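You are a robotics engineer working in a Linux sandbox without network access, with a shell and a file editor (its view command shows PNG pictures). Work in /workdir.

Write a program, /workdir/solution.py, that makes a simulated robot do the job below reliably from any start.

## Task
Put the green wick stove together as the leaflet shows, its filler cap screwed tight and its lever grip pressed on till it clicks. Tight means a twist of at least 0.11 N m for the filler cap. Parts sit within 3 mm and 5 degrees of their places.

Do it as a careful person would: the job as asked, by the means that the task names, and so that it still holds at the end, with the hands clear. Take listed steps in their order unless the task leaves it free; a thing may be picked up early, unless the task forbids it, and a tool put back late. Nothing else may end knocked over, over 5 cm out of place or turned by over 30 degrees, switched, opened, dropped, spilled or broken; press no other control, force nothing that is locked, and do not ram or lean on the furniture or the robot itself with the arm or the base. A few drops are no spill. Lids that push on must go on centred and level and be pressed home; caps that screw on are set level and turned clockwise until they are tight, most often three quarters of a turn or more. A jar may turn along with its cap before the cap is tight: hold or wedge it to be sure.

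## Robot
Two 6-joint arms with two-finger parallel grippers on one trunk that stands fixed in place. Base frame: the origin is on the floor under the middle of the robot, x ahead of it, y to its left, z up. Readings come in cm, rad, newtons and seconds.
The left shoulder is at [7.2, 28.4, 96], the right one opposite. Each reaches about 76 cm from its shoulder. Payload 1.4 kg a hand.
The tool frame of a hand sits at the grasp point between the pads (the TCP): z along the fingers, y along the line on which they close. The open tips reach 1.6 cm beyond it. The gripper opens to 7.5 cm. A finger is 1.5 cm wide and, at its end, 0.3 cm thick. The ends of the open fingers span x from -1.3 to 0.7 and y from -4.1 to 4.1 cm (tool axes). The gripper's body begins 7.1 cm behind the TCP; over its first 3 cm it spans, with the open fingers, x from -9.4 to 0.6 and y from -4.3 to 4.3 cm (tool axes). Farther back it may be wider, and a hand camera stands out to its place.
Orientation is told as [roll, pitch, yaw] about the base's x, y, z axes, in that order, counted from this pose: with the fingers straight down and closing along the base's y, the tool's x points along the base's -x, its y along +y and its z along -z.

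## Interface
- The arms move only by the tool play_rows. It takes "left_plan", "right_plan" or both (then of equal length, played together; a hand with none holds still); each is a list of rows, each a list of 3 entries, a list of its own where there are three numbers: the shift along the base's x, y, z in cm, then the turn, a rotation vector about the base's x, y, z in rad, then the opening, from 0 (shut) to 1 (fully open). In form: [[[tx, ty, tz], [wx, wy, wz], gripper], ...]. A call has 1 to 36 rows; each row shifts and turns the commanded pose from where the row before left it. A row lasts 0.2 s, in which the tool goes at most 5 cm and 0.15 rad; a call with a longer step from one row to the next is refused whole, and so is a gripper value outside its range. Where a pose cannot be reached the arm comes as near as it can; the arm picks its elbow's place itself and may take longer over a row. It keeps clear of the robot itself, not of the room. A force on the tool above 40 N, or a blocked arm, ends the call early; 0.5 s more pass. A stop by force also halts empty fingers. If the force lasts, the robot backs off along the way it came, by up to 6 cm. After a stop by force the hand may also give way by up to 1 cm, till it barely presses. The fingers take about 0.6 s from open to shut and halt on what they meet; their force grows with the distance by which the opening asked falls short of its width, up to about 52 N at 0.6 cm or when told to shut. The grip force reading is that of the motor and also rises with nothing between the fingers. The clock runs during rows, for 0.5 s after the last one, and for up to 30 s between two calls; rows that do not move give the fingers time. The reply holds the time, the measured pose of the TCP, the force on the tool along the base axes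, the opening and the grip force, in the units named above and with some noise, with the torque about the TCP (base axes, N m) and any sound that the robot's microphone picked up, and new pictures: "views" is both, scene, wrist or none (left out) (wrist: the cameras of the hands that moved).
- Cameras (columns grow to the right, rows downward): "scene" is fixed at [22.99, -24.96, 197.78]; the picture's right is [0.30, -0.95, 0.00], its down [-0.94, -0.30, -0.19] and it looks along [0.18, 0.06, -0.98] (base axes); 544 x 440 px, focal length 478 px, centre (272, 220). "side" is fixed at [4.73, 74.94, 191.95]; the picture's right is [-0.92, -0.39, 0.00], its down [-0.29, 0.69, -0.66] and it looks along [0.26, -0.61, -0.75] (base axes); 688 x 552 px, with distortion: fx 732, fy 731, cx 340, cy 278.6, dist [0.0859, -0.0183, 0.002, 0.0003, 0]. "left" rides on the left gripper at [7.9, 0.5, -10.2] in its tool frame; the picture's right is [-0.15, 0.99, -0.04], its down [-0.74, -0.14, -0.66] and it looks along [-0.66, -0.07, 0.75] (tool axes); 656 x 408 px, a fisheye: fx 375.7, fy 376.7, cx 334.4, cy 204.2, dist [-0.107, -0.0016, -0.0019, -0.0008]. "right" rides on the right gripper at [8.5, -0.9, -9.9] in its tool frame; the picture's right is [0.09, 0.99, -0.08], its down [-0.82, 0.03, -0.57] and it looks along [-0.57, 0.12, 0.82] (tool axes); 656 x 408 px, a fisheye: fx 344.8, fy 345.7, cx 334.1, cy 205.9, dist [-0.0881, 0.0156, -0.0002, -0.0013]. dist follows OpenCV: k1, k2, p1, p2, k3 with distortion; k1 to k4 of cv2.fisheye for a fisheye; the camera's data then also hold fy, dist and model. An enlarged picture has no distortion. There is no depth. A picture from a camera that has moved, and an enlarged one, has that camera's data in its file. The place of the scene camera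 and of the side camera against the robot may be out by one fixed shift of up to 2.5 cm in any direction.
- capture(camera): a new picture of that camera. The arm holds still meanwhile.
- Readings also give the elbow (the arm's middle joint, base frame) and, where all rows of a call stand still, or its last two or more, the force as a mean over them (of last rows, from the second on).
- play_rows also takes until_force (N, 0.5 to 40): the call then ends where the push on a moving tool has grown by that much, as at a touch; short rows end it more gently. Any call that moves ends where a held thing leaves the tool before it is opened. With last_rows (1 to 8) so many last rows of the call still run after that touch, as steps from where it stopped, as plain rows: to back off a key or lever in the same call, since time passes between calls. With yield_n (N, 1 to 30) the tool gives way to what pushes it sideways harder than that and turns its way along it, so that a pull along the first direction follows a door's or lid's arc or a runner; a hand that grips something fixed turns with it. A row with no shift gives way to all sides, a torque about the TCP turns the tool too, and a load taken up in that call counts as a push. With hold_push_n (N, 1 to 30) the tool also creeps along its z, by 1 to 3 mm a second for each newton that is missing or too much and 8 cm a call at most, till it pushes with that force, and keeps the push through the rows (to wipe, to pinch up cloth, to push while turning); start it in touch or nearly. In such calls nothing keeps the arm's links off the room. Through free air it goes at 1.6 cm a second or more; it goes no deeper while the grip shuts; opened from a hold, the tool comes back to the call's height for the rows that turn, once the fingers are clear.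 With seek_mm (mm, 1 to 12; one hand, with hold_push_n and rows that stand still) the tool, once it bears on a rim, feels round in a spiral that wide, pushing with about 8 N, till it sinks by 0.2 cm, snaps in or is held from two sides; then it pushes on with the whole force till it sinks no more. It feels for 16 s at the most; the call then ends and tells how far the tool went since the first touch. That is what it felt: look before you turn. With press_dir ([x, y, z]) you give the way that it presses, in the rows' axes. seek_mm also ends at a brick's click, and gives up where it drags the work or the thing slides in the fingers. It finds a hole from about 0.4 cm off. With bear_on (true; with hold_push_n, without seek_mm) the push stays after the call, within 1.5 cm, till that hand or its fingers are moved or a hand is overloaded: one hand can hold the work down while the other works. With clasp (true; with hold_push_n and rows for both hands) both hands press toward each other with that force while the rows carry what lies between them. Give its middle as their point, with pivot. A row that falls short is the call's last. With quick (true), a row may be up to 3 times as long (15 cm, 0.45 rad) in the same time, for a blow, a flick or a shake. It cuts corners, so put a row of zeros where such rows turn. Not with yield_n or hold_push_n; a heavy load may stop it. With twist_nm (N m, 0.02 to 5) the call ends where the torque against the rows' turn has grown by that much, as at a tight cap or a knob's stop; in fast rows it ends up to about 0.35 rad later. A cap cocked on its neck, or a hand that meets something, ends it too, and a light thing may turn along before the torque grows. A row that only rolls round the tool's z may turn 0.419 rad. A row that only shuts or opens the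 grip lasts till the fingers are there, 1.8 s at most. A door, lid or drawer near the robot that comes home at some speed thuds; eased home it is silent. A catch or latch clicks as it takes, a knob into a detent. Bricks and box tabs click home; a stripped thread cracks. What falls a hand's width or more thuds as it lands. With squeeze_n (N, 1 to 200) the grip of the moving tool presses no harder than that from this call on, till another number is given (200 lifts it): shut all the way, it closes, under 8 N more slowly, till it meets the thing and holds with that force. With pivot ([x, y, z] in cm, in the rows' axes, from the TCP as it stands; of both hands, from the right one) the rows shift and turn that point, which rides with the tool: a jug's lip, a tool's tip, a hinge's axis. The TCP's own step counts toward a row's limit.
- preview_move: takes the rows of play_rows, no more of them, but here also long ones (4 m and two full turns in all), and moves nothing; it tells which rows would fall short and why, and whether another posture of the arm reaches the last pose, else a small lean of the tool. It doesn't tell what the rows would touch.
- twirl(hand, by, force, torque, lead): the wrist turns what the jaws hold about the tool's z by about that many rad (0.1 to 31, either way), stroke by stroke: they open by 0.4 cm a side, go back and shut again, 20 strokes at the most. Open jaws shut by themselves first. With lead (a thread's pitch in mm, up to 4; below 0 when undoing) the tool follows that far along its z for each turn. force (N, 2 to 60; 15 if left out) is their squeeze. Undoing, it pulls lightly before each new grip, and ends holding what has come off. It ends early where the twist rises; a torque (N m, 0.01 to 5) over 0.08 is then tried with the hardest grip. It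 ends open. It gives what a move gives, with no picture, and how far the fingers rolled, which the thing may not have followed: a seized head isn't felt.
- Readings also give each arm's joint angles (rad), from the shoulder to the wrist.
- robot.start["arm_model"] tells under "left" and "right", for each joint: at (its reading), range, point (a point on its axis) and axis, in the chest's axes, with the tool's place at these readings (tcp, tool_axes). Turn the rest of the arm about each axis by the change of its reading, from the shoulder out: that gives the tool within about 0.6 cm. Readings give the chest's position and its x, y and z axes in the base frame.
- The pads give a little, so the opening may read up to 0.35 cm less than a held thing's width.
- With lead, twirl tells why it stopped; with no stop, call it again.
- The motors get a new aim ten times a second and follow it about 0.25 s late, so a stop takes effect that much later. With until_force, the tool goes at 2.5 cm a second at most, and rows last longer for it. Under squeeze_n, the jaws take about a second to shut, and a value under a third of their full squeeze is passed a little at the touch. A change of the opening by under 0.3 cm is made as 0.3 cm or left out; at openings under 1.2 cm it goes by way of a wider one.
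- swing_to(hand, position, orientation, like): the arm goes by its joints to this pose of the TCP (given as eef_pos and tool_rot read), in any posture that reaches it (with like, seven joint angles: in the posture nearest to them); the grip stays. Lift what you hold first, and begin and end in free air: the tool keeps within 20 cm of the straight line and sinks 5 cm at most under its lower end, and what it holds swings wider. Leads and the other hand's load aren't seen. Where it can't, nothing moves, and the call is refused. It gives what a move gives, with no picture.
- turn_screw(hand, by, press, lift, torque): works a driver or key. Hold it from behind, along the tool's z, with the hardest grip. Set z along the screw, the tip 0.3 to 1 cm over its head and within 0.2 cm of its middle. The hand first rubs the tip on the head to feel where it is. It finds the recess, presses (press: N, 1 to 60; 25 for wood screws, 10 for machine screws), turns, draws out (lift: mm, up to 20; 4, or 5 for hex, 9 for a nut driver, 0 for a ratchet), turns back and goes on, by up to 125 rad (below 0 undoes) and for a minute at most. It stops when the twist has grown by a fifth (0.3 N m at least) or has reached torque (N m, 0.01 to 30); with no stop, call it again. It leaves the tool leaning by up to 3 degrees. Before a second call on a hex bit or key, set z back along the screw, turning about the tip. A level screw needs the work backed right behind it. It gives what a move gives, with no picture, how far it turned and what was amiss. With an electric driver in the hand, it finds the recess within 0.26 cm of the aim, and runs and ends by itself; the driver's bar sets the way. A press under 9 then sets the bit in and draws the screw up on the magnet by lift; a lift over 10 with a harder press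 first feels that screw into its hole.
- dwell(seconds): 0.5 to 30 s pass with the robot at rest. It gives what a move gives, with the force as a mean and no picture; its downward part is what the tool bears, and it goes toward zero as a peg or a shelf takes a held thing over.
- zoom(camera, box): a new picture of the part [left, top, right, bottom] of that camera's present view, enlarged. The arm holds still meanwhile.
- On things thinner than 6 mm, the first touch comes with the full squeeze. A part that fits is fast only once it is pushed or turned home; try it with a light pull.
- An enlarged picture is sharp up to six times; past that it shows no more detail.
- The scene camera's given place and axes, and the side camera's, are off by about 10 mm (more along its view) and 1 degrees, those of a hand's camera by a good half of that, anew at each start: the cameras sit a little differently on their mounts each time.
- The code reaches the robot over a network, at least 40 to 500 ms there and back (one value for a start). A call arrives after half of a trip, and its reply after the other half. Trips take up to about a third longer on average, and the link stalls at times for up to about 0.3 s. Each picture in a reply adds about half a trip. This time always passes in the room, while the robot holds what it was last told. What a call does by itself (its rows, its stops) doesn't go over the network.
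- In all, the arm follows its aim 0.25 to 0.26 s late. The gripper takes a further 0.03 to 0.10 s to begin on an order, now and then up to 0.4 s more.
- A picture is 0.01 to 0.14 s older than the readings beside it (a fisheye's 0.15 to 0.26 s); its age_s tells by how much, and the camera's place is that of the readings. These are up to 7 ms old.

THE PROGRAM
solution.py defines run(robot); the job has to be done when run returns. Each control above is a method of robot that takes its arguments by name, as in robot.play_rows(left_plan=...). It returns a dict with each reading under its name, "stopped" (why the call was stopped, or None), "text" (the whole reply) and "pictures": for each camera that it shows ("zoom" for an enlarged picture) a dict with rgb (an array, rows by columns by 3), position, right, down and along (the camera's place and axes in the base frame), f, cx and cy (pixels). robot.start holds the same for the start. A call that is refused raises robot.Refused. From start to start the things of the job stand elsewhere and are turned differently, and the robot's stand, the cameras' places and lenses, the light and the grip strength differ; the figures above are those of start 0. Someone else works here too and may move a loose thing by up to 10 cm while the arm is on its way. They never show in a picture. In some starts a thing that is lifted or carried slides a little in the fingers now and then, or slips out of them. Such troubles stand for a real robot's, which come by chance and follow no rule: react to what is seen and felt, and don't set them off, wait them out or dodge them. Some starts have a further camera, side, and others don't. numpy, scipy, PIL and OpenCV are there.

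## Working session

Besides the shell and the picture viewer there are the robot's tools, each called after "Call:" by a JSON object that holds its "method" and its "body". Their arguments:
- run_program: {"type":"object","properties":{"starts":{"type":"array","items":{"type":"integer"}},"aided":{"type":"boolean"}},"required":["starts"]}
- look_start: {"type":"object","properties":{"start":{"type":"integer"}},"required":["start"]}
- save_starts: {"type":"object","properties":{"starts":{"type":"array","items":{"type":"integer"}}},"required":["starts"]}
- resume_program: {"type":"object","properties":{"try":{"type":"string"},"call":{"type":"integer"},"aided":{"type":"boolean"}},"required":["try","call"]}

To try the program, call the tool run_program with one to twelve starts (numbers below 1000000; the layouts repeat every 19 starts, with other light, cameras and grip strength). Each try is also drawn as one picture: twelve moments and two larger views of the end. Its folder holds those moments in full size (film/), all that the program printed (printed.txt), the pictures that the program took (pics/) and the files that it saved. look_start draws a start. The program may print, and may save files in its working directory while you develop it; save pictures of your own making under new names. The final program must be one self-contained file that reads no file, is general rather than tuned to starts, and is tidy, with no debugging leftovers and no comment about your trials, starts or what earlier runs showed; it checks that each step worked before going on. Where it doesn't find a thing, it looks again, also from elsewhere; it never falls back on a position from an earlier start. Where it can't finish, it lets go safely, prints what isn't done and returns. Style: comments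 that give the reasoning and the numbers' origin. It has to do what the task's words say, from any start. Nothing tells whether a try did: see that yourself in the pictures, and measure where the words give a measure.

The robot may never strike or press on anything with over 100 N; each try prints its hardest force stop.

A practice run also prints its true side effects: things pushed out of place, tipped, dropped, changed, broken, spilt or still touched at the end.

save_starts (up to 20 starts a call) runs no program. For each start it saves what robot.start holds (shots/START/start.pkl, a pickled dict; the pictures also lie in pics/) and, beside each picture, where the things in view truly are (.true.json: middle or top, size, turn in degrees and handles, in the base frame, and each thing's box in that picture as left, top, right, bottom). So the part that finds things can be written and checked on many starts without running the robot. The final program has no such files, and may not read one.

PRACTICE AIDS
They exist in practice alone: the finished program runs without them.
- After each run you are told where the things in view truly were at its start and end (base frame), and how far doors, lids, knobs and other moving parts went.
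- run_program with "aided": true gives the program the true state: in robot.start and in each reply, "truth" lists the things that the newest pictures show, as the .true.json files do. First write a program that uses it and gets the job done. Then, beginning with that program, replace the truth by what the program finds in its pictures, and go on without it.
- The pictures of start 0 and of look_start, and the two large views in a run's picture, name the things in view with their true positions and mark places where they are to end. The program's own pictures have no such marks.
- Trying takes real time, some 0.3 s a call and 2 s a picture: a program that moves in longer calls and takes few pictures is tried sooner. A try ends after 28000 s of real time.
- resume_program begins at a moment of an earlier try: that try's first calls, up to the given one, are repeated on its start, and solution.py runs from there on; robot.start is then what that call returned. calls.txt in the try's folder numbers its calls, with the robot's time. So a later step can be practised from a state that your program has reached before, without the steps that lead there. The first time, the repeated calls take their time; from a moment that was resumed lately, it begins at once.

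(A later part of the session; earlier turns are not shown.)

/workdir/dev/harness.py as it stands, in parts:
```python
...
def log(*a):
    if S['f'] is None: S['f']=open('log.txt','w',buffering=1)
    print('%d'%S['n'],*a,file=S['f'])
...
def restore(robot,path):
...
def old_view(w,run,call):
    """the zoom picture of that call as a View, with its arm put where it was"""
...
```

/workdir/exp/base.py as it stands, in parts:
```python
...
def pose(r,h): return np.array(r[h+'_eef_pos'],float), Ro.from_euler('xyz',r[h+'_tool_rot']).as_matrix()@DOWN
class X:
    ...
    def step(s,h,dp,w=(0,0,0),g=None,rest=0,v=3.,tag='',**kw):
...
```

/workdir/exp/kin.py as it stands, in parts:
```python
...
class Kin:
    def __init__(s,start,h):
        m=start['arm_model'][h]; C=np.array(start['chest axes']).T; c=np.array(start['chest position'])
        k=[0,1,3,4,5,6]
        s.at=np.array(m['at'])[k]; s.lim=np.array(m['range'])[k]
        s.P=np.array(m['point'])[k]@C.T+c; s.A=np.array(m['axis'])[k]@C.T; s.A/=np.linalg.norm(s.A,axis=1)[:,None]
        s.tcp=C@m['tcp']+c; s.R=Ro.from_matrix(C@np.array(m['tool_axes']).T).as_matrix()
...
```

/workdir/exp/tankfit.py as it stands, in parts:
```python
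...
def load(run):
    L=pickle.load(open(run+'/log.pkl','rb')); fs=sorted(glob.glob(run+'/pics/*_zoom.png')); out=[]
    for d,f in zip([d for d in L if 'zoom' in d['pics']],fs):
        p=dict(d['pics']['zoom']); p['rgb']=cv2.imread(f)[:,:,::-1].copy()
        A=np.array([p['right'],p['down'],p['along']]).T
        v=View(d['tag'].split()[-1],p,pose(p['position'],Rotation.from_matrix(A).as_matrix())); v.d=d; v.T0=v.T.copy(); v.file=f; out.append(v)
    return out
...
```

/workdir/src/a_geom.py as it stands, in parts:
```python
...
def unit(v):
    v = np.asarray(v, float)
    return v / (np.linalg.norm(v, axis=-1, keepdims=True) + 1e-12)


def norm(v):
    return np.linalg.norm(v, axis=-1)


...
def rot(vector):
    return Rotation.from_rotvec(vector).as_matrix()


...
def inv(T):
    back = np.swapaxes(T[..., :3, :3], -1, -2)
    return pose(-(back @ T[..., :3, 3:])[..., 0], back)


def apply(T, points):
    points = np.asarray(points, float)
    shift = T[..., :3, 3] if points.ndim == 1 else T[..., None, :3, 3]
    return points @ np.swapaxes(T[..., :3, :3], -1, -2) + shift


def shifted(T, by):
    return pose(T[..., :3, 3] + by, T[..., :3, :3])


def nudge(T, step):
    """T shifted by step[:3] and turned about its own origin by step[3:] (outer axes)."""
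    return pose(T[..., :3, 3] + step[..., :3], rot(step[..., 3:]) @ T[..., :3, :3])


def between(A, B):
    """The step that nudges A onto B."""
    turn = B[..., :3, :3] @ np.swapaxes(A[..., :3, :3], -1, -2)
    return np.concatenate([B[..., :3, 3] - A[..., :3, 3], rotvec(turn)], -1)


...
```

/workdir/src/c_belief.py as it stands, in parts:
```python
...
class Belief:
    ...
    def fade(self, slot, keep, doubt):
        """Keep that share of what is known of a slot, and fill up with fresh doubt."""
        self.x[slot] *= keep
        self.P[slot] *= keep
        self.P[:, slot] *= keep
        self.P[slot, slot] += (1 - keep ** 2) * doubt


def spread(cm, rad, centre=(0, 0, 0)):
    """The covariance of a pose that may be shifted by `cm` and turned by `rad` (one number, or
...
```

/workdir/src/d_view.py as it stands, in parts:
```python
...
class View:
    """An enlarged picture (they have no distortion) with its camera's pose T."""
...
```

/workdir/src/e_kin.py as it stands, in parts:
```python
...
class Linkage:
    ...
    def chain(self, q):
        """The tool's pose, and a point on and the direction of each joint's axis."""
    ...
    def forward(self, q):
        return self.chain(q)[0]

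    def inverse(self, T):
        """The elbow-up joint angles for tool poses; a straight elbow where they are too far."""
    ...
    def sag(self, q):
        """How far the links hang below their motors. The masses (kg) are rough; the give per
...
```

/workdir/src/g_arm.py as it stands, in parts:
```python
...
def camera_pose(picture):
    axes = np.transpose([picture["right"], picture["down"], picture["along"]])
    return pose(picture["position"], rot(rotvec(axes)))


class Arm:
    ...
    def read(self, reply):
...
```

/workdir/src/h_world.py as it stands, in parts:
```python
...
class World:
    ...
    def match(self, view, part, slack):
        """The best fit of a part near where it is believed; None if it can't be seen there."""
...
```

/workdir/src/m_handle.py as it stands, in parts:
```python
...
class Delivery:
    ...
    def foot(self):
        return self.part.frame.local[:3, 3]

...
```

View /workdir/tmp/m.png

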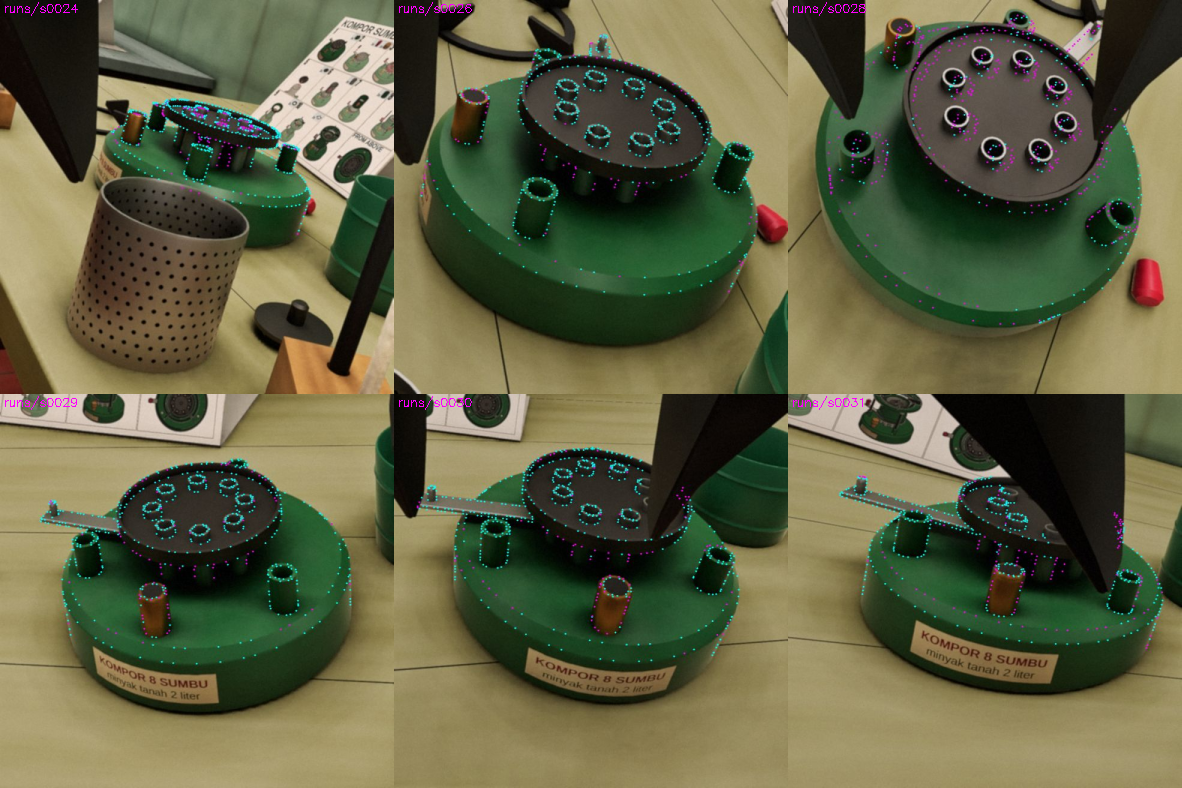

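```bash
cd /workdir/dev; cat > x13.py <<'E'
"""free camera fixes on the tank: -> tmp/fix_<run>.pkl"""
import sys,pickle,glob,re,copy
from harness import *
import n_job as M
run=sys.argv[1]
class R: pass
cks=sorted((int(re.findall(r'ck_(\d+)',f)[0]),f) for f in glob.glob(run+'/ck_[0-9]*.pkl'))
calls=sorted({(int(l.split()[0]),l.split()[2]) for l in open(run+'/log.txt') if re.match(r'\d+ +see#\d+ (left|right) tank',l)})
out=[]; last={}
for c,side in calls:
    n,f=max([k for k in cks if k[0]<=c],default=cks[0]); w=restore(R(),f); b=w.belief
    v=old_view(w,run,c); a=w.cameras[side].parent
    if any(M.norm(a.q-q)<.25 for q in last.setdefault(side,[])): continue
    b.fade(a.play,0,a.PLAY); sl=M.spread(.7,.015)
    fit=w.match(v,w.tank,sl)
    if fit is None or fit.support<.62 or fit.count<300: continue
    last[side].append(a.q)
    T=M.nudge(w.tank.T,fit.step[:6])
    out.append(dict(c=c,side=side,q=a.q,links=a.links,rel=M.inv(T)@v.T,info=fit.information,sup=fit.support,tank=w.tank.T,scale=w.scale+fit.step[6],step=fit.step))
pickle.dump(out,open('/workdir/tmp/fix_%s.pkl'%os.path.basename(run),'wb'))
print(len(out),[sum(o['side']==s for o in out) for s in('left','right')])
E
time python x13.py ../runs/048_start123 & (python x13.py ../runs/048_start126); wait; cat ../src/a_geom.py | sed -n 1,101p; sed -n '/^class Fit/,/^def /p' ../src/d_view.py
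```

```text
18 [9, 9]
17 [8, 9]
import contextlib
import functools
import itertools

import cv2
import numpy as np
from scipy.sparse.csgraph import dijkstra
from scipy.spatial import ConvexHull
from scipy.spatial.distance import cdist
from scipy.spatial.transform import Rotation

# ---------------------------------------------------------------------------
# Poses: 4 x 4 matrices, lengths in cm
# ---------------------------------------------------------------------------

UP = np.array([0.0, 0.0, 1.0])
DEG = np.pi / 180


def unit(v):
    v = np.asarray(v, float)
    return v / (np.linalg.norm(v, axis=-1, keepdims=True) + 1e-12)


def norm(v):
    return np.linalg.norm(v, axis=-1)


def wrap(angle, period=2 * np.pi):
    return (angle + period / 2) % period - period / 2


def rot(vector):
    return Rotation.from_rotvec(vector).as_matrix()


def rotvec(matrix):
    return Rotation.from_matrix(matrix[..., :3, :3]).as_rotvec()


def pose(place=(0, 0, 0), axes=np.eye(3)):
    place, axes = np.asarray(place, float), np.asarray(axes, float)
    T = np.zeros(np.broadcast_shapes(place.shape[:-1], axes.shape[:-2]) + (4, 4))
    T[..., :3, :3], T[..., :3, 3], T[..., 3, 3] = axes, place, 1
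    return T


def upright(place, yaw=0.0):
    return pose(place, about(2, yaw))


def yaw_of(T):
    return np.arctan2(T[1, 0] - T[0, 1], T[0, 0] + T[1, 1])


def inv(T):
    back = np.swapaxes(T[..., :3, :3], -1, -2)
    return pose(-(back @ T[..., :3, 3:])[..., 0], back)


def apply(T, points):
    points = np.asarray(points, float)
    shift = T[..., :3, 3] if points.ndim == 1 else T[..., None, :3, 3]
    return points @ np.swapaxes(T[..., :3, :3], -1, -2) + shift


def shifted(T, by):
    return pose(T[..., :3, 3] + by, T[..., :3, :3])


def nudge(T, step):
    """T shifted by step[:3] and turned about its own origin by step[3:] (outer axes)."""
    return pose(T[..., :3, 3] + step[..., :3], rot(step[..., 3:]) @ T[..., :3, :3])


def between(A, B):
    """The step that nudges A onto B."""
    turn = B[..., :3, :3] @ np.swapaxes(A[..., :3, :3], -1, -2)
    return np.concatenate([B[..., :3, 3] - A[..., :3, 3], rotvec(turn)], -1)


def polar(radius, angle, z=0.0):
    return np.stack(np.broadcast_arrays(radius * np.cos(angle), radius * np.sin(angle), z), -1)


def circle(radius, count, z=0.0, first=0.0):
    return polar(radius, first + np.arange(count) * 2 * np.pi / count, z)


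def bearing(vector):
    return np.arctan2(vector[..., 1], vector[..., 0])


def about(axis, angle):
    """Rotation matrices about one of the coordinate axes (0, 1, 2)."""
    i, j = (axis + 1) % 3, (axis + 2) % 3
    R = np.zeros(np.shape(angle) + (3, 3))
    R[..., axis, axis] = 1
    R[..., i, i] = R[..., j, j] = np.cos(angle)
    R[..., j, i], R[..., i, j] = np.sin(angle), -np.sin(angle)
    return R
class Fit:
    """A thing drawn onto the edges of one view, from a first step and within a prior doubt.
    The picture's own cost of a step s is s @ information @ s - 2 * pull @ s."""

    def __init__(self, view, thing, others, doubt, step, reaches):
        self.support = self.count = 0
        # Edges are found to half a pixel; shapes are true to about 0.15 mm.
        variance = 0.5 ** 2 + (0.015 * view.detail(thing.middle)) ** 2
        for turn, reach in enumerate(reaches):
            if turn in (0, len(reaches) - 2):
                outline = Outline(view, thing.nudged(step), others)
                if len(outline) < 10:
                    return
            offsets, strength = outline.search(reach)
            J = outline.slopes()
            offsets = offsets + J[:, :7] @ step[:7]
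            for _ in range(4):
                weight = strength * (strength > 0.25)
                weight = weight / (1 + ((offsets - J @ step) / (0.4 * reach)) ** 2) ** 2
                # Neighbouring points err alike: all of them count as 25 at the most.
                weight *= min(0.5, 25 / (weight.sum() + 1e-9)) / variance
                self.information, self.pull = (J.T * weight) @ J, (J.T * weight) @ offsets
                step = self.best_step(doubt)
            outline.thing = thing.nudged(step)
        self.step, self.thing, self.outline = step, outline.thing, outline
        self.count, self.support = len(outline), np.mean(outline.search(2.0)[1] > 0.33)

    def best_step(self, doubt):
        return doubt @ np.linalg.solve(self.information @ doubt + np.eye(STEP), self.pull)

    def surprise(self, doubt):
        """Twice the negative log likelihood of the picture under a doubt, less a constant."""
        return (np.linalg.slogdet(self.information @ doubt + np.eye(STEP))[1]
                - self.pull @ self.best_step(doubt))


def lengthwise(view, thing, others, doubt, fit):
real	0m6.100s
user	0m5.755s
sys	0m0.259s
```

```bash
cd /workdir; grep -cE "see#[0-9]+ right tank" runs/048_start123/log.txt; grep -E "see#[0-9]+ right (tank|long rack|short rack)" runs/048_start123/log.txt | awk 'NR%9==0' | sed 's/  */ /g; s/\[ /[/g' | cut -c1-120 | head -40; grep "=====" runs/048_start123/log.txt | awk '{printf "%s:%s:%s ", $1,$3,$4}'
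```

```text
91
80 see#31 right tank True sup 0.76 n524 sh0.45 step [-0.07 0.02 -0.16] [-0.05 0.21 -0.01] sw -0.038 
844 see#654 right tank True sup 0.70 n397 sh0.21 step [0. 0.02 -0. ] [0.01 -0.01 -0.06] sw 0.008 
1063 see#753 right short rack True sup 0.87 n199 sh0.55 step [0.04 -0.03 -0.13] [0.08 0.32 -0.2 ] sw 0.001 
1147 see#885 right tank True sup 0.95 n306 sh0.15 step [-0.18 0.21 0.2 ] [0.17 -0.27 -0.14] sw -0.001 LOOSE
1200 see#973 right long rack True sup 0.99 n136 sh0.34 step [-0.08 -0.03 -0.02] [0.29 0.47 -0.04] sw -0.006 
1253 see#1053 right long rack True sup 0.96 n141 sh0.36 step [0.04 0.01 0.02] [0.18 0.21 0.19] sw -0.006 
1282 see#1124 right tank True sup 0.96 n562 sh0.28 step [-0.05 0.1 -0.03] [-0.03 0.08 0.1 ] sw 0.003 
1301 see#1181 right tank True sup 0.89 n508 sh0.33 step [0.04 0.06 -0.02] [0.06 0.1 0.01] sw -0.005 
1359 see#1261 right tank True sup 0.82 n465 sh0.30 step [0.06 -0.08 -0.13] [-0.1 0.17 -0.09] sw 0.004 
1394 see#1343 right tank True sup 0.93 n354 sh0.18 step [0.21 -0.07 -0.05] [-0.06 -0.01 -0.06] sw 0.002 LOOSE
1451 see#1422 right tank True sup 0.84 n491 sh0.33 step [0.03 0. 0.01] [0.02 -0.03 -0.03] sw -0.003 
1533 see#1494 right tank True sup 0.75 n359 sh0.29 step [-0.01 -0. -0. ] [0.01 0.01 0.07] sw -0.003 
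1632 see#1573 right tank True sup 0.92 n253 sh0.14 step [-0.05 -0.08 0.11] [-0.04 -0.09 -0.12] sw -0.007 
1780 see#1779 right long rack False sup 0.50 n115 sh0.32 step [0.05 -0.02 0.07] [-0.06 -0.09 -0.03] sw -0.000 
1795 see#1815 right long rack True sup 0.76 n112 sh0.32 step [-0.1 0.05 -0.23] [-1.38 -0.54 -3.63] sw 0.002 LOOSE
1807 see#1850 right long rack True sup 0.90 n90 sh0.26 step [0.02 -0.08 0.05] [-0.18 0.04 -0.13] sw -0.001 
1819 see#1882 right long rack True sup 0.99 n68 sh0.19 step [-0.04 -0.07 0.14] [-0.3 0.03 -0.31] sw 0.000 
1831 see#1914 right long rack False sup 0.26 n43 sh0.12 step [-0.01 -0.02 -0.02] [-0.05 0.05 -0. ] sw 0.000 
1934 see#2141 right long rack True sup 0.83 n210 sh0.58 step [-0.02 0.01 -0.01] [0.14 0.1 0.07] sw -0.016 
1948 see#2182 right long rack True sup 0.82 n229 sh0.61 step [-0.57 0.32 -0.35] [0.61 1.07 0.97] sw -0.027 LOOSE
1962 see#2227 right long rack True sup 0.82 n211 sh0.58 step [0.07 -0.06 -0.09] [0. -0.31 0.18] sw -0.004 
1969 see#2267 right long rack False sup 0.04 n214 sh0.58 step [0. -0.02 -0.05] [-0.08 0.01 -0.01] sw -0.001 
1983 see#2312 right long rack True sup 0.82 n220 sh0.62 step [-0.05 0.05 0.16] [1.63 -0.01 0.87] sw -0.012 
1997 see#2357 right long rack True sup 0.81 n200 sh0.58 step [-0.03 -0.01 -0.07] [0.1 0.08 -0.03] sw -0.009 LOOSE
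2018 see#2435 right long rack True sup 0.86 n252 sh0.73 step [-0.29 0.03 -0.05] [-0.21 0.46 0.44] sw -0.009 LOOSE
2025 see#2491 right long rack True sup 0.76 n250 sh0.74 step [0.16 0.01 0.09] [-0.04 -0.09 0. ] sw -0.047 
2039 see#2568 right long rack True sup 0.87 n241 sh0.73 step [-0.02 -0. -0.07] [-0.11 0.13 0.1 ] sw -0.003 
2104 see#2650 right short rack True sup 0.99 n88 sh0.22 step [0.05 0.01 -0.09] [-0.37 0.03 -0.05] sw 0.002 
2293 see#2925 right short rack False sup 0.03 n73 sh0.23 step [-0.01 -0.01 0.01] [-0.01 0.01 0.02] sw 0.000 
114:shield:right 181:shield:right 196:shield:right 212:shield:right 346:shield:right 382:shield:right 589:spreader:right 642:grip:right 693:grip:left 736:grip:left 785:cap:left 1041:wick:right 1113:wick:right 1180:wick:right 1244:wick:right 1302:wick:right 1366:wick:right 1421:wick:left 1487:wick:left 1540:narrow:sleeve 1586:spreader:right 1633:wide:sleeve 1701:shield:right 1761:post:right 1910:post:left 2077:post:right 2152:ring:right 2184:ring:right 2208:ring:right 2284:ring:right 2314:ring:right 2344:ring:right 2455:ring:right 2540:ring:right 
```

```bash
cd /workdir; f=$(ls runs/048_start123/pics/*_zoom.json | sed -n 200p); cat $f; echo; ls runs/048_start123/pics | wc -l; grep -c zoom runs/048_start123/calls.txt; sed -n 1275,1284p runs/048_start123/calls.txt; grep -E "^1282 " runs/048_start123/log.txt | cut -c1-60
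```

```text
{"position": [48.74, 36.34, 95.77], "right": [0.9695, 0.2077, 0.1296], "down": [-0.0871, -0.2022, 0.9754], "along": [0.2288, -0.9571, -0.1779], "f": 572.2, "cx": 887.5, "cy": 664.4, "age_s": 0.191}
2736
1364
1275 2056.7 s zoom
1276 2062.1 s play_rows
1277 2063.2 s play_rows
1278 2064.4 s play_rows
1279 2064.6 s zoom
1280 2065.0 s zoom
1281 2065.4 s zoom
1282 2065.8 s zoom
1283 2071.1 s play_rows
1284 2072.2 s play_rows
1282  see#1117 right tank True sup 0.96 n563 sh0.28 step [-0
1282  see#1118 left tank True sup 0.94 n600 sh0.29 step [ 0.
1282  see#1119 side tank False sup 0.48 n442 sh0.26 step [-0
1282  see scene tank None
1282  see#1121 left tank True sup 0.95 n600 sh0.29 step [ 0.
1282  see#1122 side tank False sup 0.47 n437 sh0.26 step [-0
1282  see scene tank None
1282  see#1124 right tank True sup 0.96 n562 sh0.28 step [-0
1282  see#1125 side tank False sup 0.47 n436 sh0.26 step [-0
1282  see scene tank None
1282  see#1127 right tank True sup 0.96 n563 sh0.28 step [-0
1282  see#1128 left tank True sup 0.94 n600 sh0.29 step [ 0.
1282  see scene tank None
1282  see#1130 right tank True sup 0.96 n563 sh0.28 step [-0
1282  see#1131 left tank True sup 0.94 n600 sh0.29 step [ 0.
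1282  see#1132 side tank False sup 0.48 n442 sh0.26 step [-0
1282  see#1133 right tank True sup 0.96 n563 sh0.28 step [-0
1282  see#1134 left tank True sup 0.94 n600 sh0.29 step [0.0
1282  see#1135 side tank False sup 0.48 n443 sh0.26 step [-0
1282  see scene tank None
1282   VOTE tank True [ 0. -0.  0.] [-0.  0. -0.] [0.96, 0.9
1282  see#1137 right wick True sup 0.90 n83 sh0.53 step [ 0.
1282  see#1138 left wick True sup 0.82 n85 sh0.54 step [0.02
1282  see#1139 side wick False sup 0.54 n82 sh0.56 step [-0.
1282  see scene wick None
1282  see#1141 left wick True sup 0.77 n87 sh0.56 step [ 0.0
1282  see#1142 side wick True sup 0.55 n83 sh0.57 step [-0.0
1282  see scene wick None
1282  see#1144 right wick True sup 0.89 n83 sh0.53 step [0.0
1282  see#1145 side wick True sup 0.57 n83 sh0.57 step [-0.0
1282  see scene wick None
1282  see#1147 right wick True sup 0.92 n83 sh0.53 step [0.0
1282  see#1148 left wick True sup 0.79 n87 sh0.56 step [ 0.0
1282  see scene wick None
1282  see#1150 right wick True sup 0.90 n83 sh0.53 step [ 0.
1282  see#1151 left wick True sup 0.82 n85 sh0.54 step [0.02
1282  see#1152 side wick False sup 0.54 n82 sh0.56 step [-0.
1282  see#1153 right wick True sup 0.92 n83 sh0.53 step [0. 
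1282  see#1154 left wick True sup 0.82 n85 sh0.54 step [0.02
1282  see#1155 side wick False sup 0.52 n82 sh0.56 step [0.0
1282  see scene wick None
1282   VOTE wick True [ 0.01  0.01 -0.  ] [-0.04  0.06 -0.14
1282   check 0.02 h 9.13 gap 0.73
```

```bash
cd /workdir/dev; cat > x13.py <<'E'
"""free camera fixes on the tank: -> tmp/fix_<run>.pkl"""
import sys,pickle,glob,re,copy
from harness import *
import n_job as M
from PIL import Image
run=sys.argv[1]
class R: pass
cks=sorted((int(re.findall(r'ck_(\d+)',f)[0]),f) for f in glob.glob(run+'/ck_[0-9]*.pkl'))
z=[int(l.split()[0]) for l in open(run+'/calls.txt') if l.split()[-1]=='zoom']
fs=sorted(glob.glob(run+'/pics/*_zoom.png'),key=lambda f:int(os.path.basename(f).split('_')[0])); F=dict(zip(z[::-1],fs[::-1]))
calls=sorted({(int(l.split()[0]),l.split()[2]) for l in open(run+'/log.txt') if re.match(r'\d+ +see#\d+ (left|right) tank',l)})
out=[]; last={}
for c,side in calls:
    g=[]
    for k in range(c,c-4,-1):
        if k not in F: break
        d=json.load(open(F[k][:-3]+'json'))
        if d['position'][2]<150: g.append((d['position'][1]-20*d['along'][1],k,d))
    if not g: continue
    g=sorted(g[:2],key=lambda t:t[0]); _,k,d=g[-1 if side=='left' else 0]
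    n,f=max([k for k in cks if k[0]<=c],default=cks[0]); w=restore(R(),f); b=w.belief
    cam=w.cameras[side]; a=cam.parent; a.q=a.linkage.inverse(M.inv(a.linkage.foot)@M.camera_pose(d)@M.inv(cam.guess)); a.links=a.q+a.linkage.sag(a.q); a.gap=1. if c>n else 7.5
    if any(M.norm(a.q-q)<.15 for q in last.setdefault(side,[])): continue
    d['rgb']=np.array(Image.open(F[k]).convert('RGB')); b.fade(a.play,0,a.PLAY); v=M.View(side,d,cam.T)
    fit=w.match(v,w.tank,M.spread(.7,.015))
    if fit is None or fit.support<.62 or fit.count<250: continue
    last[side].append(a.q)
    T=M.nudge(w.tank.T,fit.step[:6])
    out.append(dict(c=c,side=side,q=a.q,links=a.links,rel=M.inv(T)@v.T,info=fit.information,sup=fit.support,tank=w.tank.T,scale=w.scale+fit.step[6],step=fit.step))
pickle.dump(out,open('/workdir/tmp/fix_%s.pkl'%os.path.basename(run),'wb'))
print(run,len(out),[sum(o['side']==s for o in out) for s in('left','right')])
E
(python x13.py ../runs/048_start123; python x13.py ../runs/048_start125) & (python x13.py ../runs/048_start126; python x13.py ../runs/048_start120); wait
```

```text
../runs/048_start123 22 [9, 13]
../runs/048_start125 53 [17, 36]
../runs/048_start126 66 [24, 42]
../runs/048_start120 48 [18, 30]
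```

```bash
cd /workdir/dev; sed -i "s/if d\['position'\]\[2\]<150: g/if all(M.norm(np.array(d['position'])-p)>1 for p in FIX): g/; s/^out=\[\]; last={}/out=[]; last={}; FIX=[json.load(open(f))['position'] for f in glob.glob(run+'\/pics\/000_s*.json')]; print(FIX)/" x13.py; python x13.py ../runs/048_start123
cat > x14.py <<'E'
"""which error model explains the fixes"""
import sys,pickle
from harness import *
import n_job as M
from scipy.optimize import least_squares
class R: pass
EXTRA=dict(none=(0,0),gain=(6,.03),sag=(6,1.),lash=(6,.02),lengths=(4,.5),sin=(12,.03),sin2=(12,.03),axes=(12,.02))
def fit(run,side,extra,verbose=False):
    w=restore(R(),f'/workdir/runs/{run}/ck_survey.pkl'); a=w.arms[side=='right']; b=w.belief; L=a.linkage
    fx=[o for o in pickle.load(open(f'/workdir/tmp/fix_{run}.pkl','rb')) if o['side']==side]
    q=np.array([o['q'] for o in fx]); tank0=fx[0]['tank']; moved=np.array([M.norm(o['tank'][:3,3]-tank0[:3,3])>1.5 for o in fx]); tank1=fx[-1]['tank']
    rel=np.array([o['rel'] for o in fx]); W=[]
    for o in fx:
        I=o['info']; C=np.linalg.inv(I+np.diag([1e-6]*6+[1/.002**2,1/.04**2,1/.04**2]))[:6,:6]; W.append(C)
    n,sd=EXTRA[extra]; L0=L.lengths.copy(); s0=L.shoulder
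    T,pts,axes=L.chain(q)
    ends=np.concatenate([pts[...,1:,:],M.apply(T,[[-4.4,0,-4.6]])],-2); mass=np.array([0,1.5,1.,.47,.4,.6])[:,None]; by=np.triu(np.ones((6,6)))
    tq=np.sum(axes*np.cross(by@(mass*(pts+ends)/2)-by@mass*pts,-.0981*M.UP),-1)
    for i,o in enumerate(fx):
        J=np.concatenate([np.cross(axes[i],o['tank'][:3,3]-M.apply(a.foot.T,pts[i])),axes[i]],1).T
        W[i]=np.linalg.cholesky(np.linalg.inv(W[i]+J@a.PLAY@J.T+np.diag([.012**2]*3+[.0007**2]*3))).T
    W=np.array(W); sig=np.r_[[.03]*6,[.75]*3,[.012]*3,[.5]*3,[.009]*3,[1,1,1,.0005,.0005,.03],[1,1,.001,1e-5,1e-5,.03],[sd]*n]
    def raw(u):
        x=u*sig; e=x[30:]; qq=q+L.sag(q)+x[:6]; L.lengths=L0; L.shoulder=s0
        if extra=='gain': qq=qq+e*(q-q.mean(0))
        if extra=='sag': qq=qq+e*tq*M.DEG*[1,.3,.3,1,1,1]
        if extra=='lash': qq=qq+e*np.tanh(tq/.05)
        if extra=='sin': qq=qq+e[:6]*np.sin(q)+e[6:]*np.cos(q)
        if extra=='sin2': qq=qq+e[:6]*np.sin(2*q)+e[6:]*np.cos(2*q)
        if extra=='lengths': L.lengths=L0+e[:3]; L.shoulder=s0+e[3]
        Tt,p,ax=L.chain(qq)
        if extra=='axes':
            for j in range(5,-1,-1):
                u1=M.unit(np.cross(ax[:,j],[ax[:,1],ax[:,0],p[:,2]-p[:,1],p[:,3]-p[:,2],ax[:,3],ax[:,4]][j])); u2=np.cross(ax[:,j],u1)
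                Rm=M.rot(e[2*j]*u1+e[2*j+1]*u2); Tt=M.pose(p[:,j],Rm)@M.pose(-p[:,j])@Tt
        C=M.nudge(L.foot,x[6:12])@Tt@M.nudge(a.camera.guess,x[12:18])
        t0=M.nudge(tank0,x[18:24]); t1=M.nudge(tank1,x[24:30]); t1[2,3]=t0[2,3]
        return M.between(np.where(moved[:,None,None],t1,t0),C@M.inv(rel))
    f=lambda u: np.r_[np.einsum('nij,nj->ni',W,raw(u)).ravel(),u]
    r=least_squares(f,np.zeros(len(sig)),loss='soft_l1',f_scale=3); x=r.x*sig
    print(run,side,'%-8s'%extra,'n',len(fx),'cost/n %.1f'%(2*r.cost/len(fx)),'zeros',x[:6]*57.3,'cam',x[12:15],'extra',x[30:]*(57.3 if sd<.1 and extra!='gain' else 1))
    if verbose:
        for o,e in zip(fx,raw(r.x)): print('  ',o['c'],np.round(o['q']*57.3),e[:3],e[3:]*57.3,'%.2f'%o['sup'])
if __name__=='__main__':
    for e in EXTRA: fit('048_start123','right',e)
    for run in('048_start123','048_start120','048_start125','048_start126'):
        for side in('left','right'): fit(run,side,'none')
E
python x14.py | sed 's/  */ /g; s/\[ /[/g'
```

```text
[[29.02, -31.1, 187.16], [57.03, 77.01, 141.22]]
../runs/048_start123 56 [27, 29]
048_start123 right none n 29 cost/n 11.9 zeros [0.86 -0.37 1.18 -6.45 0.43 -1.71] cam [-0.3 -0.25 0.96] extra []
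048_start123 right gain n 29 cost/n 11.2 zeros [0.93 -0.51 1.62 -6.59 0.54 -1.65] cam [-0.29 -0.24 0.91] extra [-0. 0. -0. -0. -0. -0.]
048_start123 right sag n 29 cost/n 11.4 zeros [0.9 -0.82 2.22 -6.43 0.5 -1.68] cam [-0.29 -0.25 0.93] extra [-0. 0.14 -0.57 0.02 0.29 0. ]
048_start123 right lash n 29 cost/n 11.9 zeros [0.87 -0.26 0.81 -6.42 0.43 -1.71] cam [-0.3 -0.25 0.96] extra [0. -0.11 0.36 -0.02 0.01 0.01]
048_start123 right lengths n 29 cost/n 179.6 zeros [1.05 -0.35 -0.69 -1.11 -0. -0.46] cam [-0. 0.05 0.05] extra [-0.02 0.01 0.04 0.01]
048_start123 right sin n 29 cost/n 10.4 zeros [0.66 0.71 1.95 -6.62 0.26 -1.86] cam [-0.27 -0.27 0.86] extra [-0.2 -0.17 -0.48 -0.04 -0.18 -0.17 0.38 -1.27 0.23 -0.03 0.31 0.26]
048_start123 right sin2 n 29 cost/n 10.5 zeros [0.85 -0.15 1.64 -6.74 0.47 -1.7 ] cam [-0.27 -0.27 0.89] extra [-0.09 -0.16 0.15 0.07 -0.14 -0.07 0.08 -0.37 0.16 -0.06 0.07 0.09]
048_start123 right axes n 29 cost/n 11.6 zeros [0.53 -0.33 1.29 -6.41 0.47 -1.55] cam [-0.29 -0.26 0.97] extra [-0.05 0.18 0.05 -0.52 0.01 0.13 -0.03 -0.28 -0.29 0.14 0.03 -0.21]
048_start123 left none n 27 cost/n 4.1 zeros [1.27 0.21 0.35 1.87 2.09 3.48] cam [-0.17 0.18 0.13] extra []
048_start123 right none n 29 cost/n 11.9 zeros [0.86 -0.37 1.18 -6.45 0.43 -1.71] cam [-0.3 -0.25 0.96] extra []
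048_start120 left none n 18 cost/n 2.3 zeros [-0.7 -0.12 0.46 -1.8 0.63 1.78] cam [0.39 0. 0.63] extra []
048_start120 right none n 30 cost/n 3.3 zeros [-0.78 0.23 0.29 2.44 0.43 -1.37] cam [-0.43 0.42 0.13] extra []
048_start125 left none n 17 cost/n 2.0 zeros [-0.12 0.08 0.41 0.78 -0.71 -0.37] cam [-0.1 0.24 -0. ] extra []
048_start125 right none n 36 cost/n 1.8 zeros [0.17 0. 0.2 -1.82 1.35 -1.53] cam [-0.58 -0.3 0.5 ] extra []
048_start126 left none n 24 cost/n 3.0 zeros [0.11 0.78 0.43 -0.51 0.76 -1.05] cam [0.22 0.33 -0.13] extra []
048_start126 right none n 42 cost/n 2.8 zeros [-0.44 0.46 0.52 -0.75 -2.86 1.71] cam [0.21 -0.93 -0.1 ] extra []
```

```bash
cd /workdir/dev; sed -i "s/r=least_squares(f,np.zeros(len(sig)),loss='soft_l1',f_scale=3)/r=least_squares(f,least_squares(f,np.zeros(len(sig))).x,loss='soft_l1',f_scale=3)/" x14.py; python -c "
from x14 import *
fit('048_start123','right','lengths'); fit('048_start123','right','none',True)
for o in pickle.load(open('/workdir/tmp/fix_048_start123.pkl','rb')): print(o['side'][0],'%.4f'%o['scale'],end=' ')
" | sed 's/  */ /g; s/\[ /[/g'; cat ../shots/9/pics/*scene*.true.json 2>/dev/null | head -c 600; ls ../shots/9 ../shots/9/pics
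```

```text
048_start123 right lengths n 29 cost/n 10.6 zeros [0.74 -0.12 1.06 -6.57 0.46 -1.6 ] cam [-0.3 -0.25 0.85] extra [0.18 -0.44 0.12 0.12]
048_start123 right none n 29 cost/n 11.9 zeros [0.86 -0.37 1.18 -6.45 0.43 -1.71] cam [-0.3 -0.25 0.96] extra []
 64 [-56. -36. 133. 52. -41. -87.] [-0.08 -0.05 -0.18] [-0.19 0.19 0.27] 0.77
 66 [-49. 22. 96. 67. -42. -107.] [0.09 -0.17 -0.05] [-0.11 -0.12 -0.02] 0.80
 68 [-38. -7. 100. 82. -18. -75.] [0.05 0.06 0.13] [0.18 0.04 0.02] 0.82
 70 [-12. 32. 56. 82. -19. -84.] [0.04 -0.2 0.27] [0.06 0.04 -0.03] 0.88
 72 [-9. -7. 137. 32. -44. -74.] [0.04 0.04 0.03] [0.04 -0.04 0. ] 0.82
 74 [17. 62. 23. 87. -0. -97.] [-0.72 -0.22 1.02] [-0.01 -0.53 -0.3 ] 0.88
 76 [23. -24. 97. 85. -2. 17.] [0.32 -0.12 -0.12] [-0.39 -0.01 -0.02] 0.86
 78 [38. 52. 41. 82. 16. 47.] [-0.17 0.21 0.34] [0.15 -0.21 -0.11] 0.85
 80 [51. 5. 105. 82. 35. 69.] [0.01 -0.14 -0.09] [-0.15 0.11 0.03] 0.77
 91 [26. 48. 62. 56. 9. 27.] [0.13 0.05 0.06] [0.09 -0.04 0.02] 0.76
 113 [29. 41. 78. 48. 11. 29.] [-0.07 0.18 -0.08] [0.11 -0.1 0.35] 0.68
 760 [0. -18. 120. 46. -12. -24.] [-0.09 -0.16 -0.18] [-0.17 0.08 0.04] 0.90
 1079 [21. 47. 53. 46. -1. 1.] [-0.28 0.07 0.23] [-0.08 -0.15 0.06] 0.93
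 1106 [21. 52. 66. 28. -1. 1.] [-0.08 -0.06 0.04] [0.1 0.01 0.02] 0.83
 1112 [21. 49. 61. 38. -1. 1.] [-0.12 -0.01 0.14] [0.05 -0.03 -0.02] 0.92
 1275 [15. 39. 62. 48. -14. -15.] [-0.04 -0.11 0.1 ] [-0.04 0.02 -0.07] 0.94
 1295 [16. 45. 78. 27. -14. -16.] [-0.04 0.06 -0.12] [0.07 0.12 0.15] 0.83
 1301 [16. 43. 73. 35. -14. -16.] [-0.03 0.08 -0.02] [0.08 0.08 0.18] 0.90
 1341 [24. 43. 61. 45. -9. -9.] [0.04 -0.06 0.07] [-0.01 0.05 -0.12] 0.90
 1359 [24. 47. 75. 27. -9. -9.] [0.09 0. -0.11] [-0.05 -0. -0.01] 0.81
 1365 [24. 44. 70. 35. -9. -9.] [0.15 0.01 -0.07] [-0.01 0.05 -0.01] 0.92
 1394 [25. 37. 65. 51. 22. 35.] [0.15 -0.13 -0.09] [-0.12 0.18 -0.14] 0.88
 1414 [24. 43. 80. 31. 22. 35.] [-0.1 -0.07 -0.12] [-0.09 0.11 0.02] 0.79
 1420 [24. 41. 76. 38. 22. 35.] [-0.06 0.02 -0.09] [-0.01 0.1 0.02] 0.86
 1451 [1. -10. 131. 31. -37. -41.] [-0.1 0.14 -0.09] [0.01 -0.04 -0.05] 0.84
 1562 [-12. 27. 81. 56. -35. -42.] [0. -0.03 -0.01] [0.05 -0.01 -0.14] 0.78
 1609 [25. 42. 59. 49. 14. 22.] [0.11 -0.09 -0.03] [0.02 0.08 -0.28] 0.90
 1626 [25. 43. 65. 42. 14. 22.] [-0.01 0.12 -0.06] [-0.07 0.23 0.04] 0.93
 1656 [2. 16. 65. 76. -8. -21.] [0.06 0.01 -0.06] [0.03 0.16 -0. ] 0.91
l 0.9300 l 0.9300 l 0.9300 l 0.9300 l 0.9300 l 0.9300 l 0.9300 l 0.9300 l 0.9300 r 0.9300 r 0.9300 r 0.9299 r 0.9300 r 0.9300 r 0.9299 r 0.9299 r 0.9300 r 0.9300 l 0.9300 r 0.9300 r 0.9331 l 0.9309 r 0.9309 l 0.9307 l 0.9307 l 0.9310 l 0.9310 r 0.9310 r 0.9310 r 0.9311 l 0.9311 r 0.9311 r 0.9311 r 0.9311 l 0.9311 r 0.9311 r 0.9311 r 0.9311 r 0.9311 r 0.9311 r 0.9311 l 0.9311 r 0.9311 l 0.9311 l 0.9316 l 0.9316 l 0.9318 l 0.9318 r 0.9318 l 0.9318 r 0.9321 l 0.9321 r 0.9321 r 0.9322 l 0.9324 l 0.9323 {"time_s": 0.0, "things": [{"name": "stove tank", "centre": [59.7, -7.6, 78.0], "size": [25.4, 22.4, 9.5], "yaw":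 -97.0, "tilt": 0, "foot_top_z": [73.3, 82.8], "box": [241, 202, 330, 284]}, {"name": "stove wick", "centre": [47.2, -50.5, 79.0], "size": [0.8, 0.8, 10.3], "yaw": -51.0, "tilt": 0, "foot_top_z": [73.8, 84.1], "box": [421, 335, 432, 344]}, {"name": "stove wick", "centre": [49.1, -46.7, 79.0], "size": [0.8, 0.8, 10.3], "yaw": -79.0, "tilt": 0, "foot_top_z": [73.8, 84.1], "box": [409, 322, 419, 332]}, {"name": "stove wick", "centre": [36.6, 19.5, 79.0], "size": [0.8, 0.8, 10.3], "yaw"../shots/9:
pics
start.pkl

../shots/9/pics:
000_left.json
000_left.png
000_left.true.json
000_right.json
000_right.png
000_right.true.json
000_scene.json
000_scene.png
000_scene.true.json
000_side.json
000_side.png
000_side.true.json
```

```bash
cd /workdir/dev; python - <<'E' | sed 's/  */ /g; s/\[ /[/g'
import re
s=open('x14.py').read()
s=s.replace("for o,e in zip(fx,raw(r.x)): print","for o,e in sorted(zip(fx,raw(r.x)),key=lambda t:t[0]['q'][2])[:verbose]: print").replace("loss='soft_l1'","loss=LOSS[0]").replace("class R: pass","class R: pass\nLOSS=['soft_l1']")
open('x14.py','w').write(s)
from x14 import *
for run in('048_start123','048_start120','048_start125','048_start126'):
    for side in('left','right'): fit(run,side,'none',2)
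LOSS[0]='linear'
for e in EXTRA: fit('048_start123','right',e,1)
w=restore(R(),'/workdir/runs/048_start123/ck_survey.pkl')
for a in w.arms: print(a.linkage.lengths,a.linkage.crook*57.3,a.linkage.shoulder,a.linkage.tool,a.linkage.foot[:3,3], w.robot.start['arm_model'][a.side]['range'], w.robot.start['arm_model'][a.side]['at'])
w=restore(R(),'/workdir/runs/048_start120/ck_survey.pkl')
for a in w.arms: print(a.linkage.lengths,a.linkage.crook*57.3,a.linkage.shoulder,a.linkage.tool,a.linkage.foot[:3,3], w.robot.start['arm_model'][a.side]['at'])
E
```

```text
048_start123 left none n 27 cost/n 4.1 zeros [1.27 0.21 0.35 1.87 2.09 3.48] cam [-0.17 0.18 0.13] extra []
 844 [-51. 63. 40. 62. -37. -72.] [0.01 -0.02 0. ] [0.1 -0.26 0.07] 0.72
 1335 [-7. 41. 42. 69. 20. 79.] [-0.15 -0.03 -0.05] [0.12 0.09 -0.21] 0.63
048_start123 right none n 29 cost/n 11.9 zeros [0.86 -0.37 1.18 -6.45 0.43 -1.71] cam [-0.3 -0.25 0.96] extra []
 74 [17. 62. 23. 87. -0. -97.] [-0.72 -0.22 1.02] [-0.01 -0.53 -0.3 ] 0.88
 78 [38. 52. 41. 82. 16. 47.] [-0.17 0.21 0.34] [0.15 -0.21 -0.11] 0.85
048_start120 left none n 18 cost/n 2.3 zeros [-0.7 -0.12 0.46 -1.8 0.63 1.78] cam [0.39 0. 0.63] extra []
 55 [-24. 46. 44. 67. 5. 48.] [-0.03 0.06 -0.07] [0.17 -0.03 -0.06] 0.88
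 107 [3. 51. 44. 78. 49. 104.] [-0. 0.01 0.07] [0.06 -0.06 -0.03] 0.74
048_start120 right none n 30 cost/n 3.3 zeros [-0.78 0.23 0.29 2.44 0.43 -1.37] cam [-0.43 0.42 0.13] extra []
 547 [17. 52. 37. 51. -1. 1.] [0.26 -0.01 0.1 ] [0.06 -0.04 0.03] 0.92
 553 [17. 50. 45. 44. -1. 1.] [0.08 -0.07 0.05] [0.04 0.02 -0.09] 0.94
048_start125 left none n 17 cost/n 2.0 zeros [-0.12 0.08 0.41 0.78 -0.71 -0.37] cam [-0.1 0.24 -0. ] extra []
 1141 [-2. 53. 39. 70. 44. 60.] [0.1 -0.1 -0.04] [-0.01 -0.02 0.44] 0.71
 46 [18. 51. 51. 77. 38. 105.] [-0.11 -0.1 -0.01] [-0.12 -0.01 0.06] 0.85
048_start125 right none n 36 cost/n 1.8 zeros [0.17 0. 0.2 -1.82 1.35 -1.53] cam [-0.58 -0.3 0.5 ] extra []
 489 [22. 43. 51. 57. -2. 2.] [-0.01 -0.06 -0.02] [0.04 0.09 -0.04] 0.90
 75 [34. 46. 51. 79. 36. -107.] [0.02 -0.01 -0.02] [-0.12 -0.07 0.01] 0.86
048_start126 left none n 24 cost/n 3.0 zeros [0.11 0.78 0.43 -0.51 0.76 -1.05] cam [0.22 0.33 -0.13] extra []
 59 [-61. 57. 36. 79. -19. -31.] [0.03 -0.03 0.03] [0.05 -0.07 -0.2 ] 0.82
 51 [-1. 56. 38. 79. 34. 92.] [-0.25 -0.04 -0.07] [-0.02 0.05 -0.48] 0.89
048_start126 right none n 42 cost/n 2.8 zeros [-0.44 0.46 0.52 -0.75 -2.86 1.71] cam [0.21 -0.93 -0.1 ] extra []
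 1780 [-14. 54. 42. 76. -32. -76.] [-0.08 0.12 -0.04] [-0.06 0.03 0.46] 0.64
 68 [-20. 49. 53. 73. -32. -95.] [0.07 0.03 0.01] [0.1 -0.06 0.03] 0.82
048_start123 right none n 29 cost/n 19.7 zeros [0.91 -0.4 1.86 -7.05 0.44 -1.88] cam [-0.1 -0.34 1.12] extra []
 74 [17. 62. 23. 87. -0. -97.] [-0.25 -0.27 1.11] [-0.07 -0.51 -0.33] 0.88
048_start123 right gain n 29 cost/n 17.4 zeros [1.02 -0.55 2.28 -7.16 0.63 -1.77] cam [-0.07 -0.31 1.01] extra [-0. 0.01 -0. -0. -0. -0. ]
 74 [17. 62. 23. 87. -0. -97.] [-0.28 -0.35 0.92] [-0.24 -0.3 -0.41] 0.88
048_start123 right sag n 29 cost/n 17.9 zeros [0.92 -1.16 4.27 -7.08 0.59 -1.82] cam [-0.09 -0.33 1.04] extra [-0. 0.22 -1.47 0.31 -0.12 -0. ]
 74 [17. 62. 23. 87. -0. -97.] [-0.32 -0.32 0.92] [-0.2 -0.26 -0.33] 0.88
048_start123 right lash n 29 cost/n 19.5 zeros [0.93 -0.28 1.26 -7.02 0.46 -1.89] cam [-0.09 -0.34 1.08] extra [-0. -0.12 0.56 -0.08 -0.1 -0.02]
 74 [17. 62. 23. 87. -0. -97.] [-0.19 -0.29 1.11] [-0.11 -0.6 -0.35] 0.88
048_start123 right lengths n 29 cost/n 14.7 zeros [0.75 -0.17 1.7 -7.14 0.53 -1.67] cam [-0.07 -0.32 1. ] extra [0.37 -0.62 0.06 0.24]
 74 [17. 62. 23. 87. -0. -97.] [-0.07 -0.22 0.74] [-0.01 -0.63 -0.31] 0.88
048_start123 right sin n 29 cost/n 14.6 zeros [0.59 1.43 2.62 -7.38 0.4 -2.1 ] cam [-0.02 -0.35 0.95] extra [-0.33 -0.21 -0.53 0.18 -0.05 -0.3 0.47 -2.21 0.14 0.08 0.24 0.45]
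 74 [17. 62. 23. 87. -0. -97.] [-0.41 -0.43 0.5 ] [-0.47 0.04 -0.32] 0.88
048_start123 right sin2 n 29 cost/n 15.0 zeros [0.85 -0.03 2.31 -7.44 0.55 -1.81] cam [-0.05 -0.35 0.97] extra [-0.16 -0.23 0.11 0.21 -0.05 -0.14 0.08 -0.66 0.2 -0.15 0.05 0.14]
 74 [17. 62. 23. 87. -0. -97.] [-0.35 -0.4 0.6 ] [-0.41 -0.07 -0.27] 0.88
048_start123 right axes n 29 cost/n 18.7 zeros [-0.06 -0.46 1.91 -7.88 0.45 -1.46] cam [-0.08 -0.37 1.19] extra [-0.08 0.25 0.08 -1.33 -0.01 0.14 -0.15 -0.3 -0.51 -0.81 0.09 -0.2 ]
 74 [17. 62. 23. 87. -0. -97.] [-0.17 -0.21 1.11] [0.01 -0.57 -0.17] 0.88
[26.4 25.22 7.4 ] 13.777502058634735 1.996722314193939 [4.4 0.01 16.63] [6. 29.99 96. ] [[-2.58309, 3.01942], [-1.53589, 2.05949], [0.0, 0.0], [0.03491, 3.05433], [-1.53589, 1.53589], [0.03491, 3.10669], [-2.05949, 2.05949]] [-0.35675, 0.10332, 0.0, 1.75126, 1.29207, 1.58912, -0.3557]
[26.4 25.22 7.4 ] 13.764644992646284 1.9990247622278223 [4.41 -0. 16.63] [6. -30.01 96. ] [[-2.58309, 3.01942], [-1.53589, 2.05949], [0.0, 0.0], [0.03491, 3.05433], [-1.53589, 1.53589], [0.03491, 3.10669], [-2.05949, 2.05949]] [0.22131, 0.15149, 0.0, 1.69349, 1.31737, 1.56731, 0.22288]
[26.39 25.23 7.4 ] 13.763887370874368 2.0042205467462906 [4.4 -0. 16.63] [5.98 29.99 95.98] [0.06597, 0.23667, 0.0, 1.58999, 1.31476, 1.57656, 0.0665]
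[26.4 25.23 7.39] 13.771311355070635 1.9972230721679542 [4.39 -0. 16.64] [6. -30.01 95.98] [-0.41068, 0.09826, 0.0, 1.76191, 1.28055, 1.58912, -0.40928]
```

```bash
cd /workdir/dev; python - <<'E' | sed 's/  */ /g; s/\[ /[/g'
s=open('x14.py').read()
s=s.replace("axes=(12,.02))","axes=(12,.02),lam=(1,.7),lamw=(1,.7),lam6=(6,.7))")
s=s.replace("        C=M.nudge(L.foot","""        if extra=='lam': Tt=M.shifted(Tt,e[0]*(L.forward(qq-x[:6])-Tt)[:,:3,3])
        if extra=='lamw': Tt=M.shifted(Tt,e[0]*(L.forward(qq-x[:6]*[0,0,0,1,1,1])-Tt)[:,:3,3])
        if extra=='lam6': Tt=M.shifted(Tt,sum(e[j]*(L.forward(qq-x[:6]*np.eye(6)[j])-Tt)[:,:3,3] for j in range(6)))
        C=M.nudge(L.foot""").replace("'cam',x[12:15]","'foot',x[6:9],'cam',x[12:15]")
open('x14.py','w').write(s)
from x14 import *
for e in ('lam','lamw','lam6'): fit('048_start123','right',e,2)
for run in('048_start123','048_start120','048_start125','048_start126'):
    for side in('left','right'): fit(run,side,'lam')
E
```

```text
048_start123 right lam n 29 cost/n 11.9 zeros [1.06 -0.31 1.18 -6.5 0.45 -1.69] foot [-0.51 0.12 0.31] cam [-0.3 -0.25 0.93] extra [0.03]
 74 [17. 62. 23. 87. -0. -97.] [-0.7 -0.22 1.02] [-0.02 -0.59 -0.3 ] 0.88
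 78 [38. 52. 41. 82. 16. 47.] [-0.17 0.21 0.36] [0.16 -0.22 -0.1 ] 0.85
048_start123 right lamw n 29 cost/n 11.9 zeros [0.87 -0.32 1.16 -6.47 0.44 -1.71] foot [-0.53 0.16 0.31] cam [-0.3 -0.25 0.94] extra [0.02]
 74 [17. 62. 23. 87. -0. -97.] [-0.71 -0.22 1.02] [-0.02 -0.56 -0.3 ] 0.88
 78 [38. 52. 41. 82. 16. 47.] [-0.17 0.21 0.36] [0.16 -0.21 -0.1 ] 0.85
048_start123 right lam6 n 29 cost/n 11.9 zeros [1.14 -0.28 -1.94 -3.45 0.49 -1.55] foot [-0.54 0.16 0.31] cam [-0.32 -0.24 0.91] extra [0.28 -0.18 1.59 -0.83 0.4 -0.05]
 74 [17. 62. 23. 87. -0. -97.] [-0.68 -0.19 1.02] [0.06 -0.69 -0.27] 0.88
 78 [38. 52. 41. 82. 16. 47.] [-0.15 0.19 0.38] [0.12 -0.23 -0.1 ] 0.85
048_start123 left lam n 27 cost/n 4.0 zeros [1.12 0.27 0.36 1.83 2.05 3.49] foot [0.45 0.05 -0.05] cam [-0.17 0.17 0.1 ] extra [-0.07]
048_start123 right lam n 29 cost/n 11.9 zeros [1.06 -0.31 1.18 -6.5 0.45 -1.69] foot [-0.51 0.12 0.31] cam [-0.3 -0.25 0.93] extra [0.03]
048_start120 left lam n 18 cost/n 2.3 zeros [-0.5 -0.05 0.52 -1.92 0.63 1.73] foot [0.04 -0.23 0.17] cam [0.39 0.02 0.61] extra [0.12]
048_start120 right lam n 30 cost/n 3.3 zeros [-0.54 0.25 0.29 2.43 0.44 -1.37] foot [0.27 -0.15 0.02] cam [-0.43 0.42 0.13] extra [-0.01]
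048_start125 left lam n 17 cost/n 2.0 zeros [-0.28 0.05 0.44 0.77 -0.72 -0.37] foot [0.21 -0.17 0.02] cam [-0.1 0.24 0.01] extra [0.06]
048_start125 right lam n 36 cost/n 1.8 zeros [0.18 0.01 0.2 -1.82 1.35 -1.53] foot [-0.22 -0.08 0.04] cam [-0.58 -0.3 0.49] extra [0.01]
048_start126 left lam n 24 cost/n 3.0 zeros [0.17 0.75 0.39 -0.44 0.75 -1.04] foot [-0.13 0.16 0.02] cam [0.22 0.34 -0.14] extra [-0.07]
048_start126 right lam n 42 cost/n 2.8 zeros [-0.43 0.46 0.52 -0.76 -2.87 1.72] foot [-0.15 -0.17 0.03] cam [0.21 -0.93 -0.1 ] extra [0.01]
```

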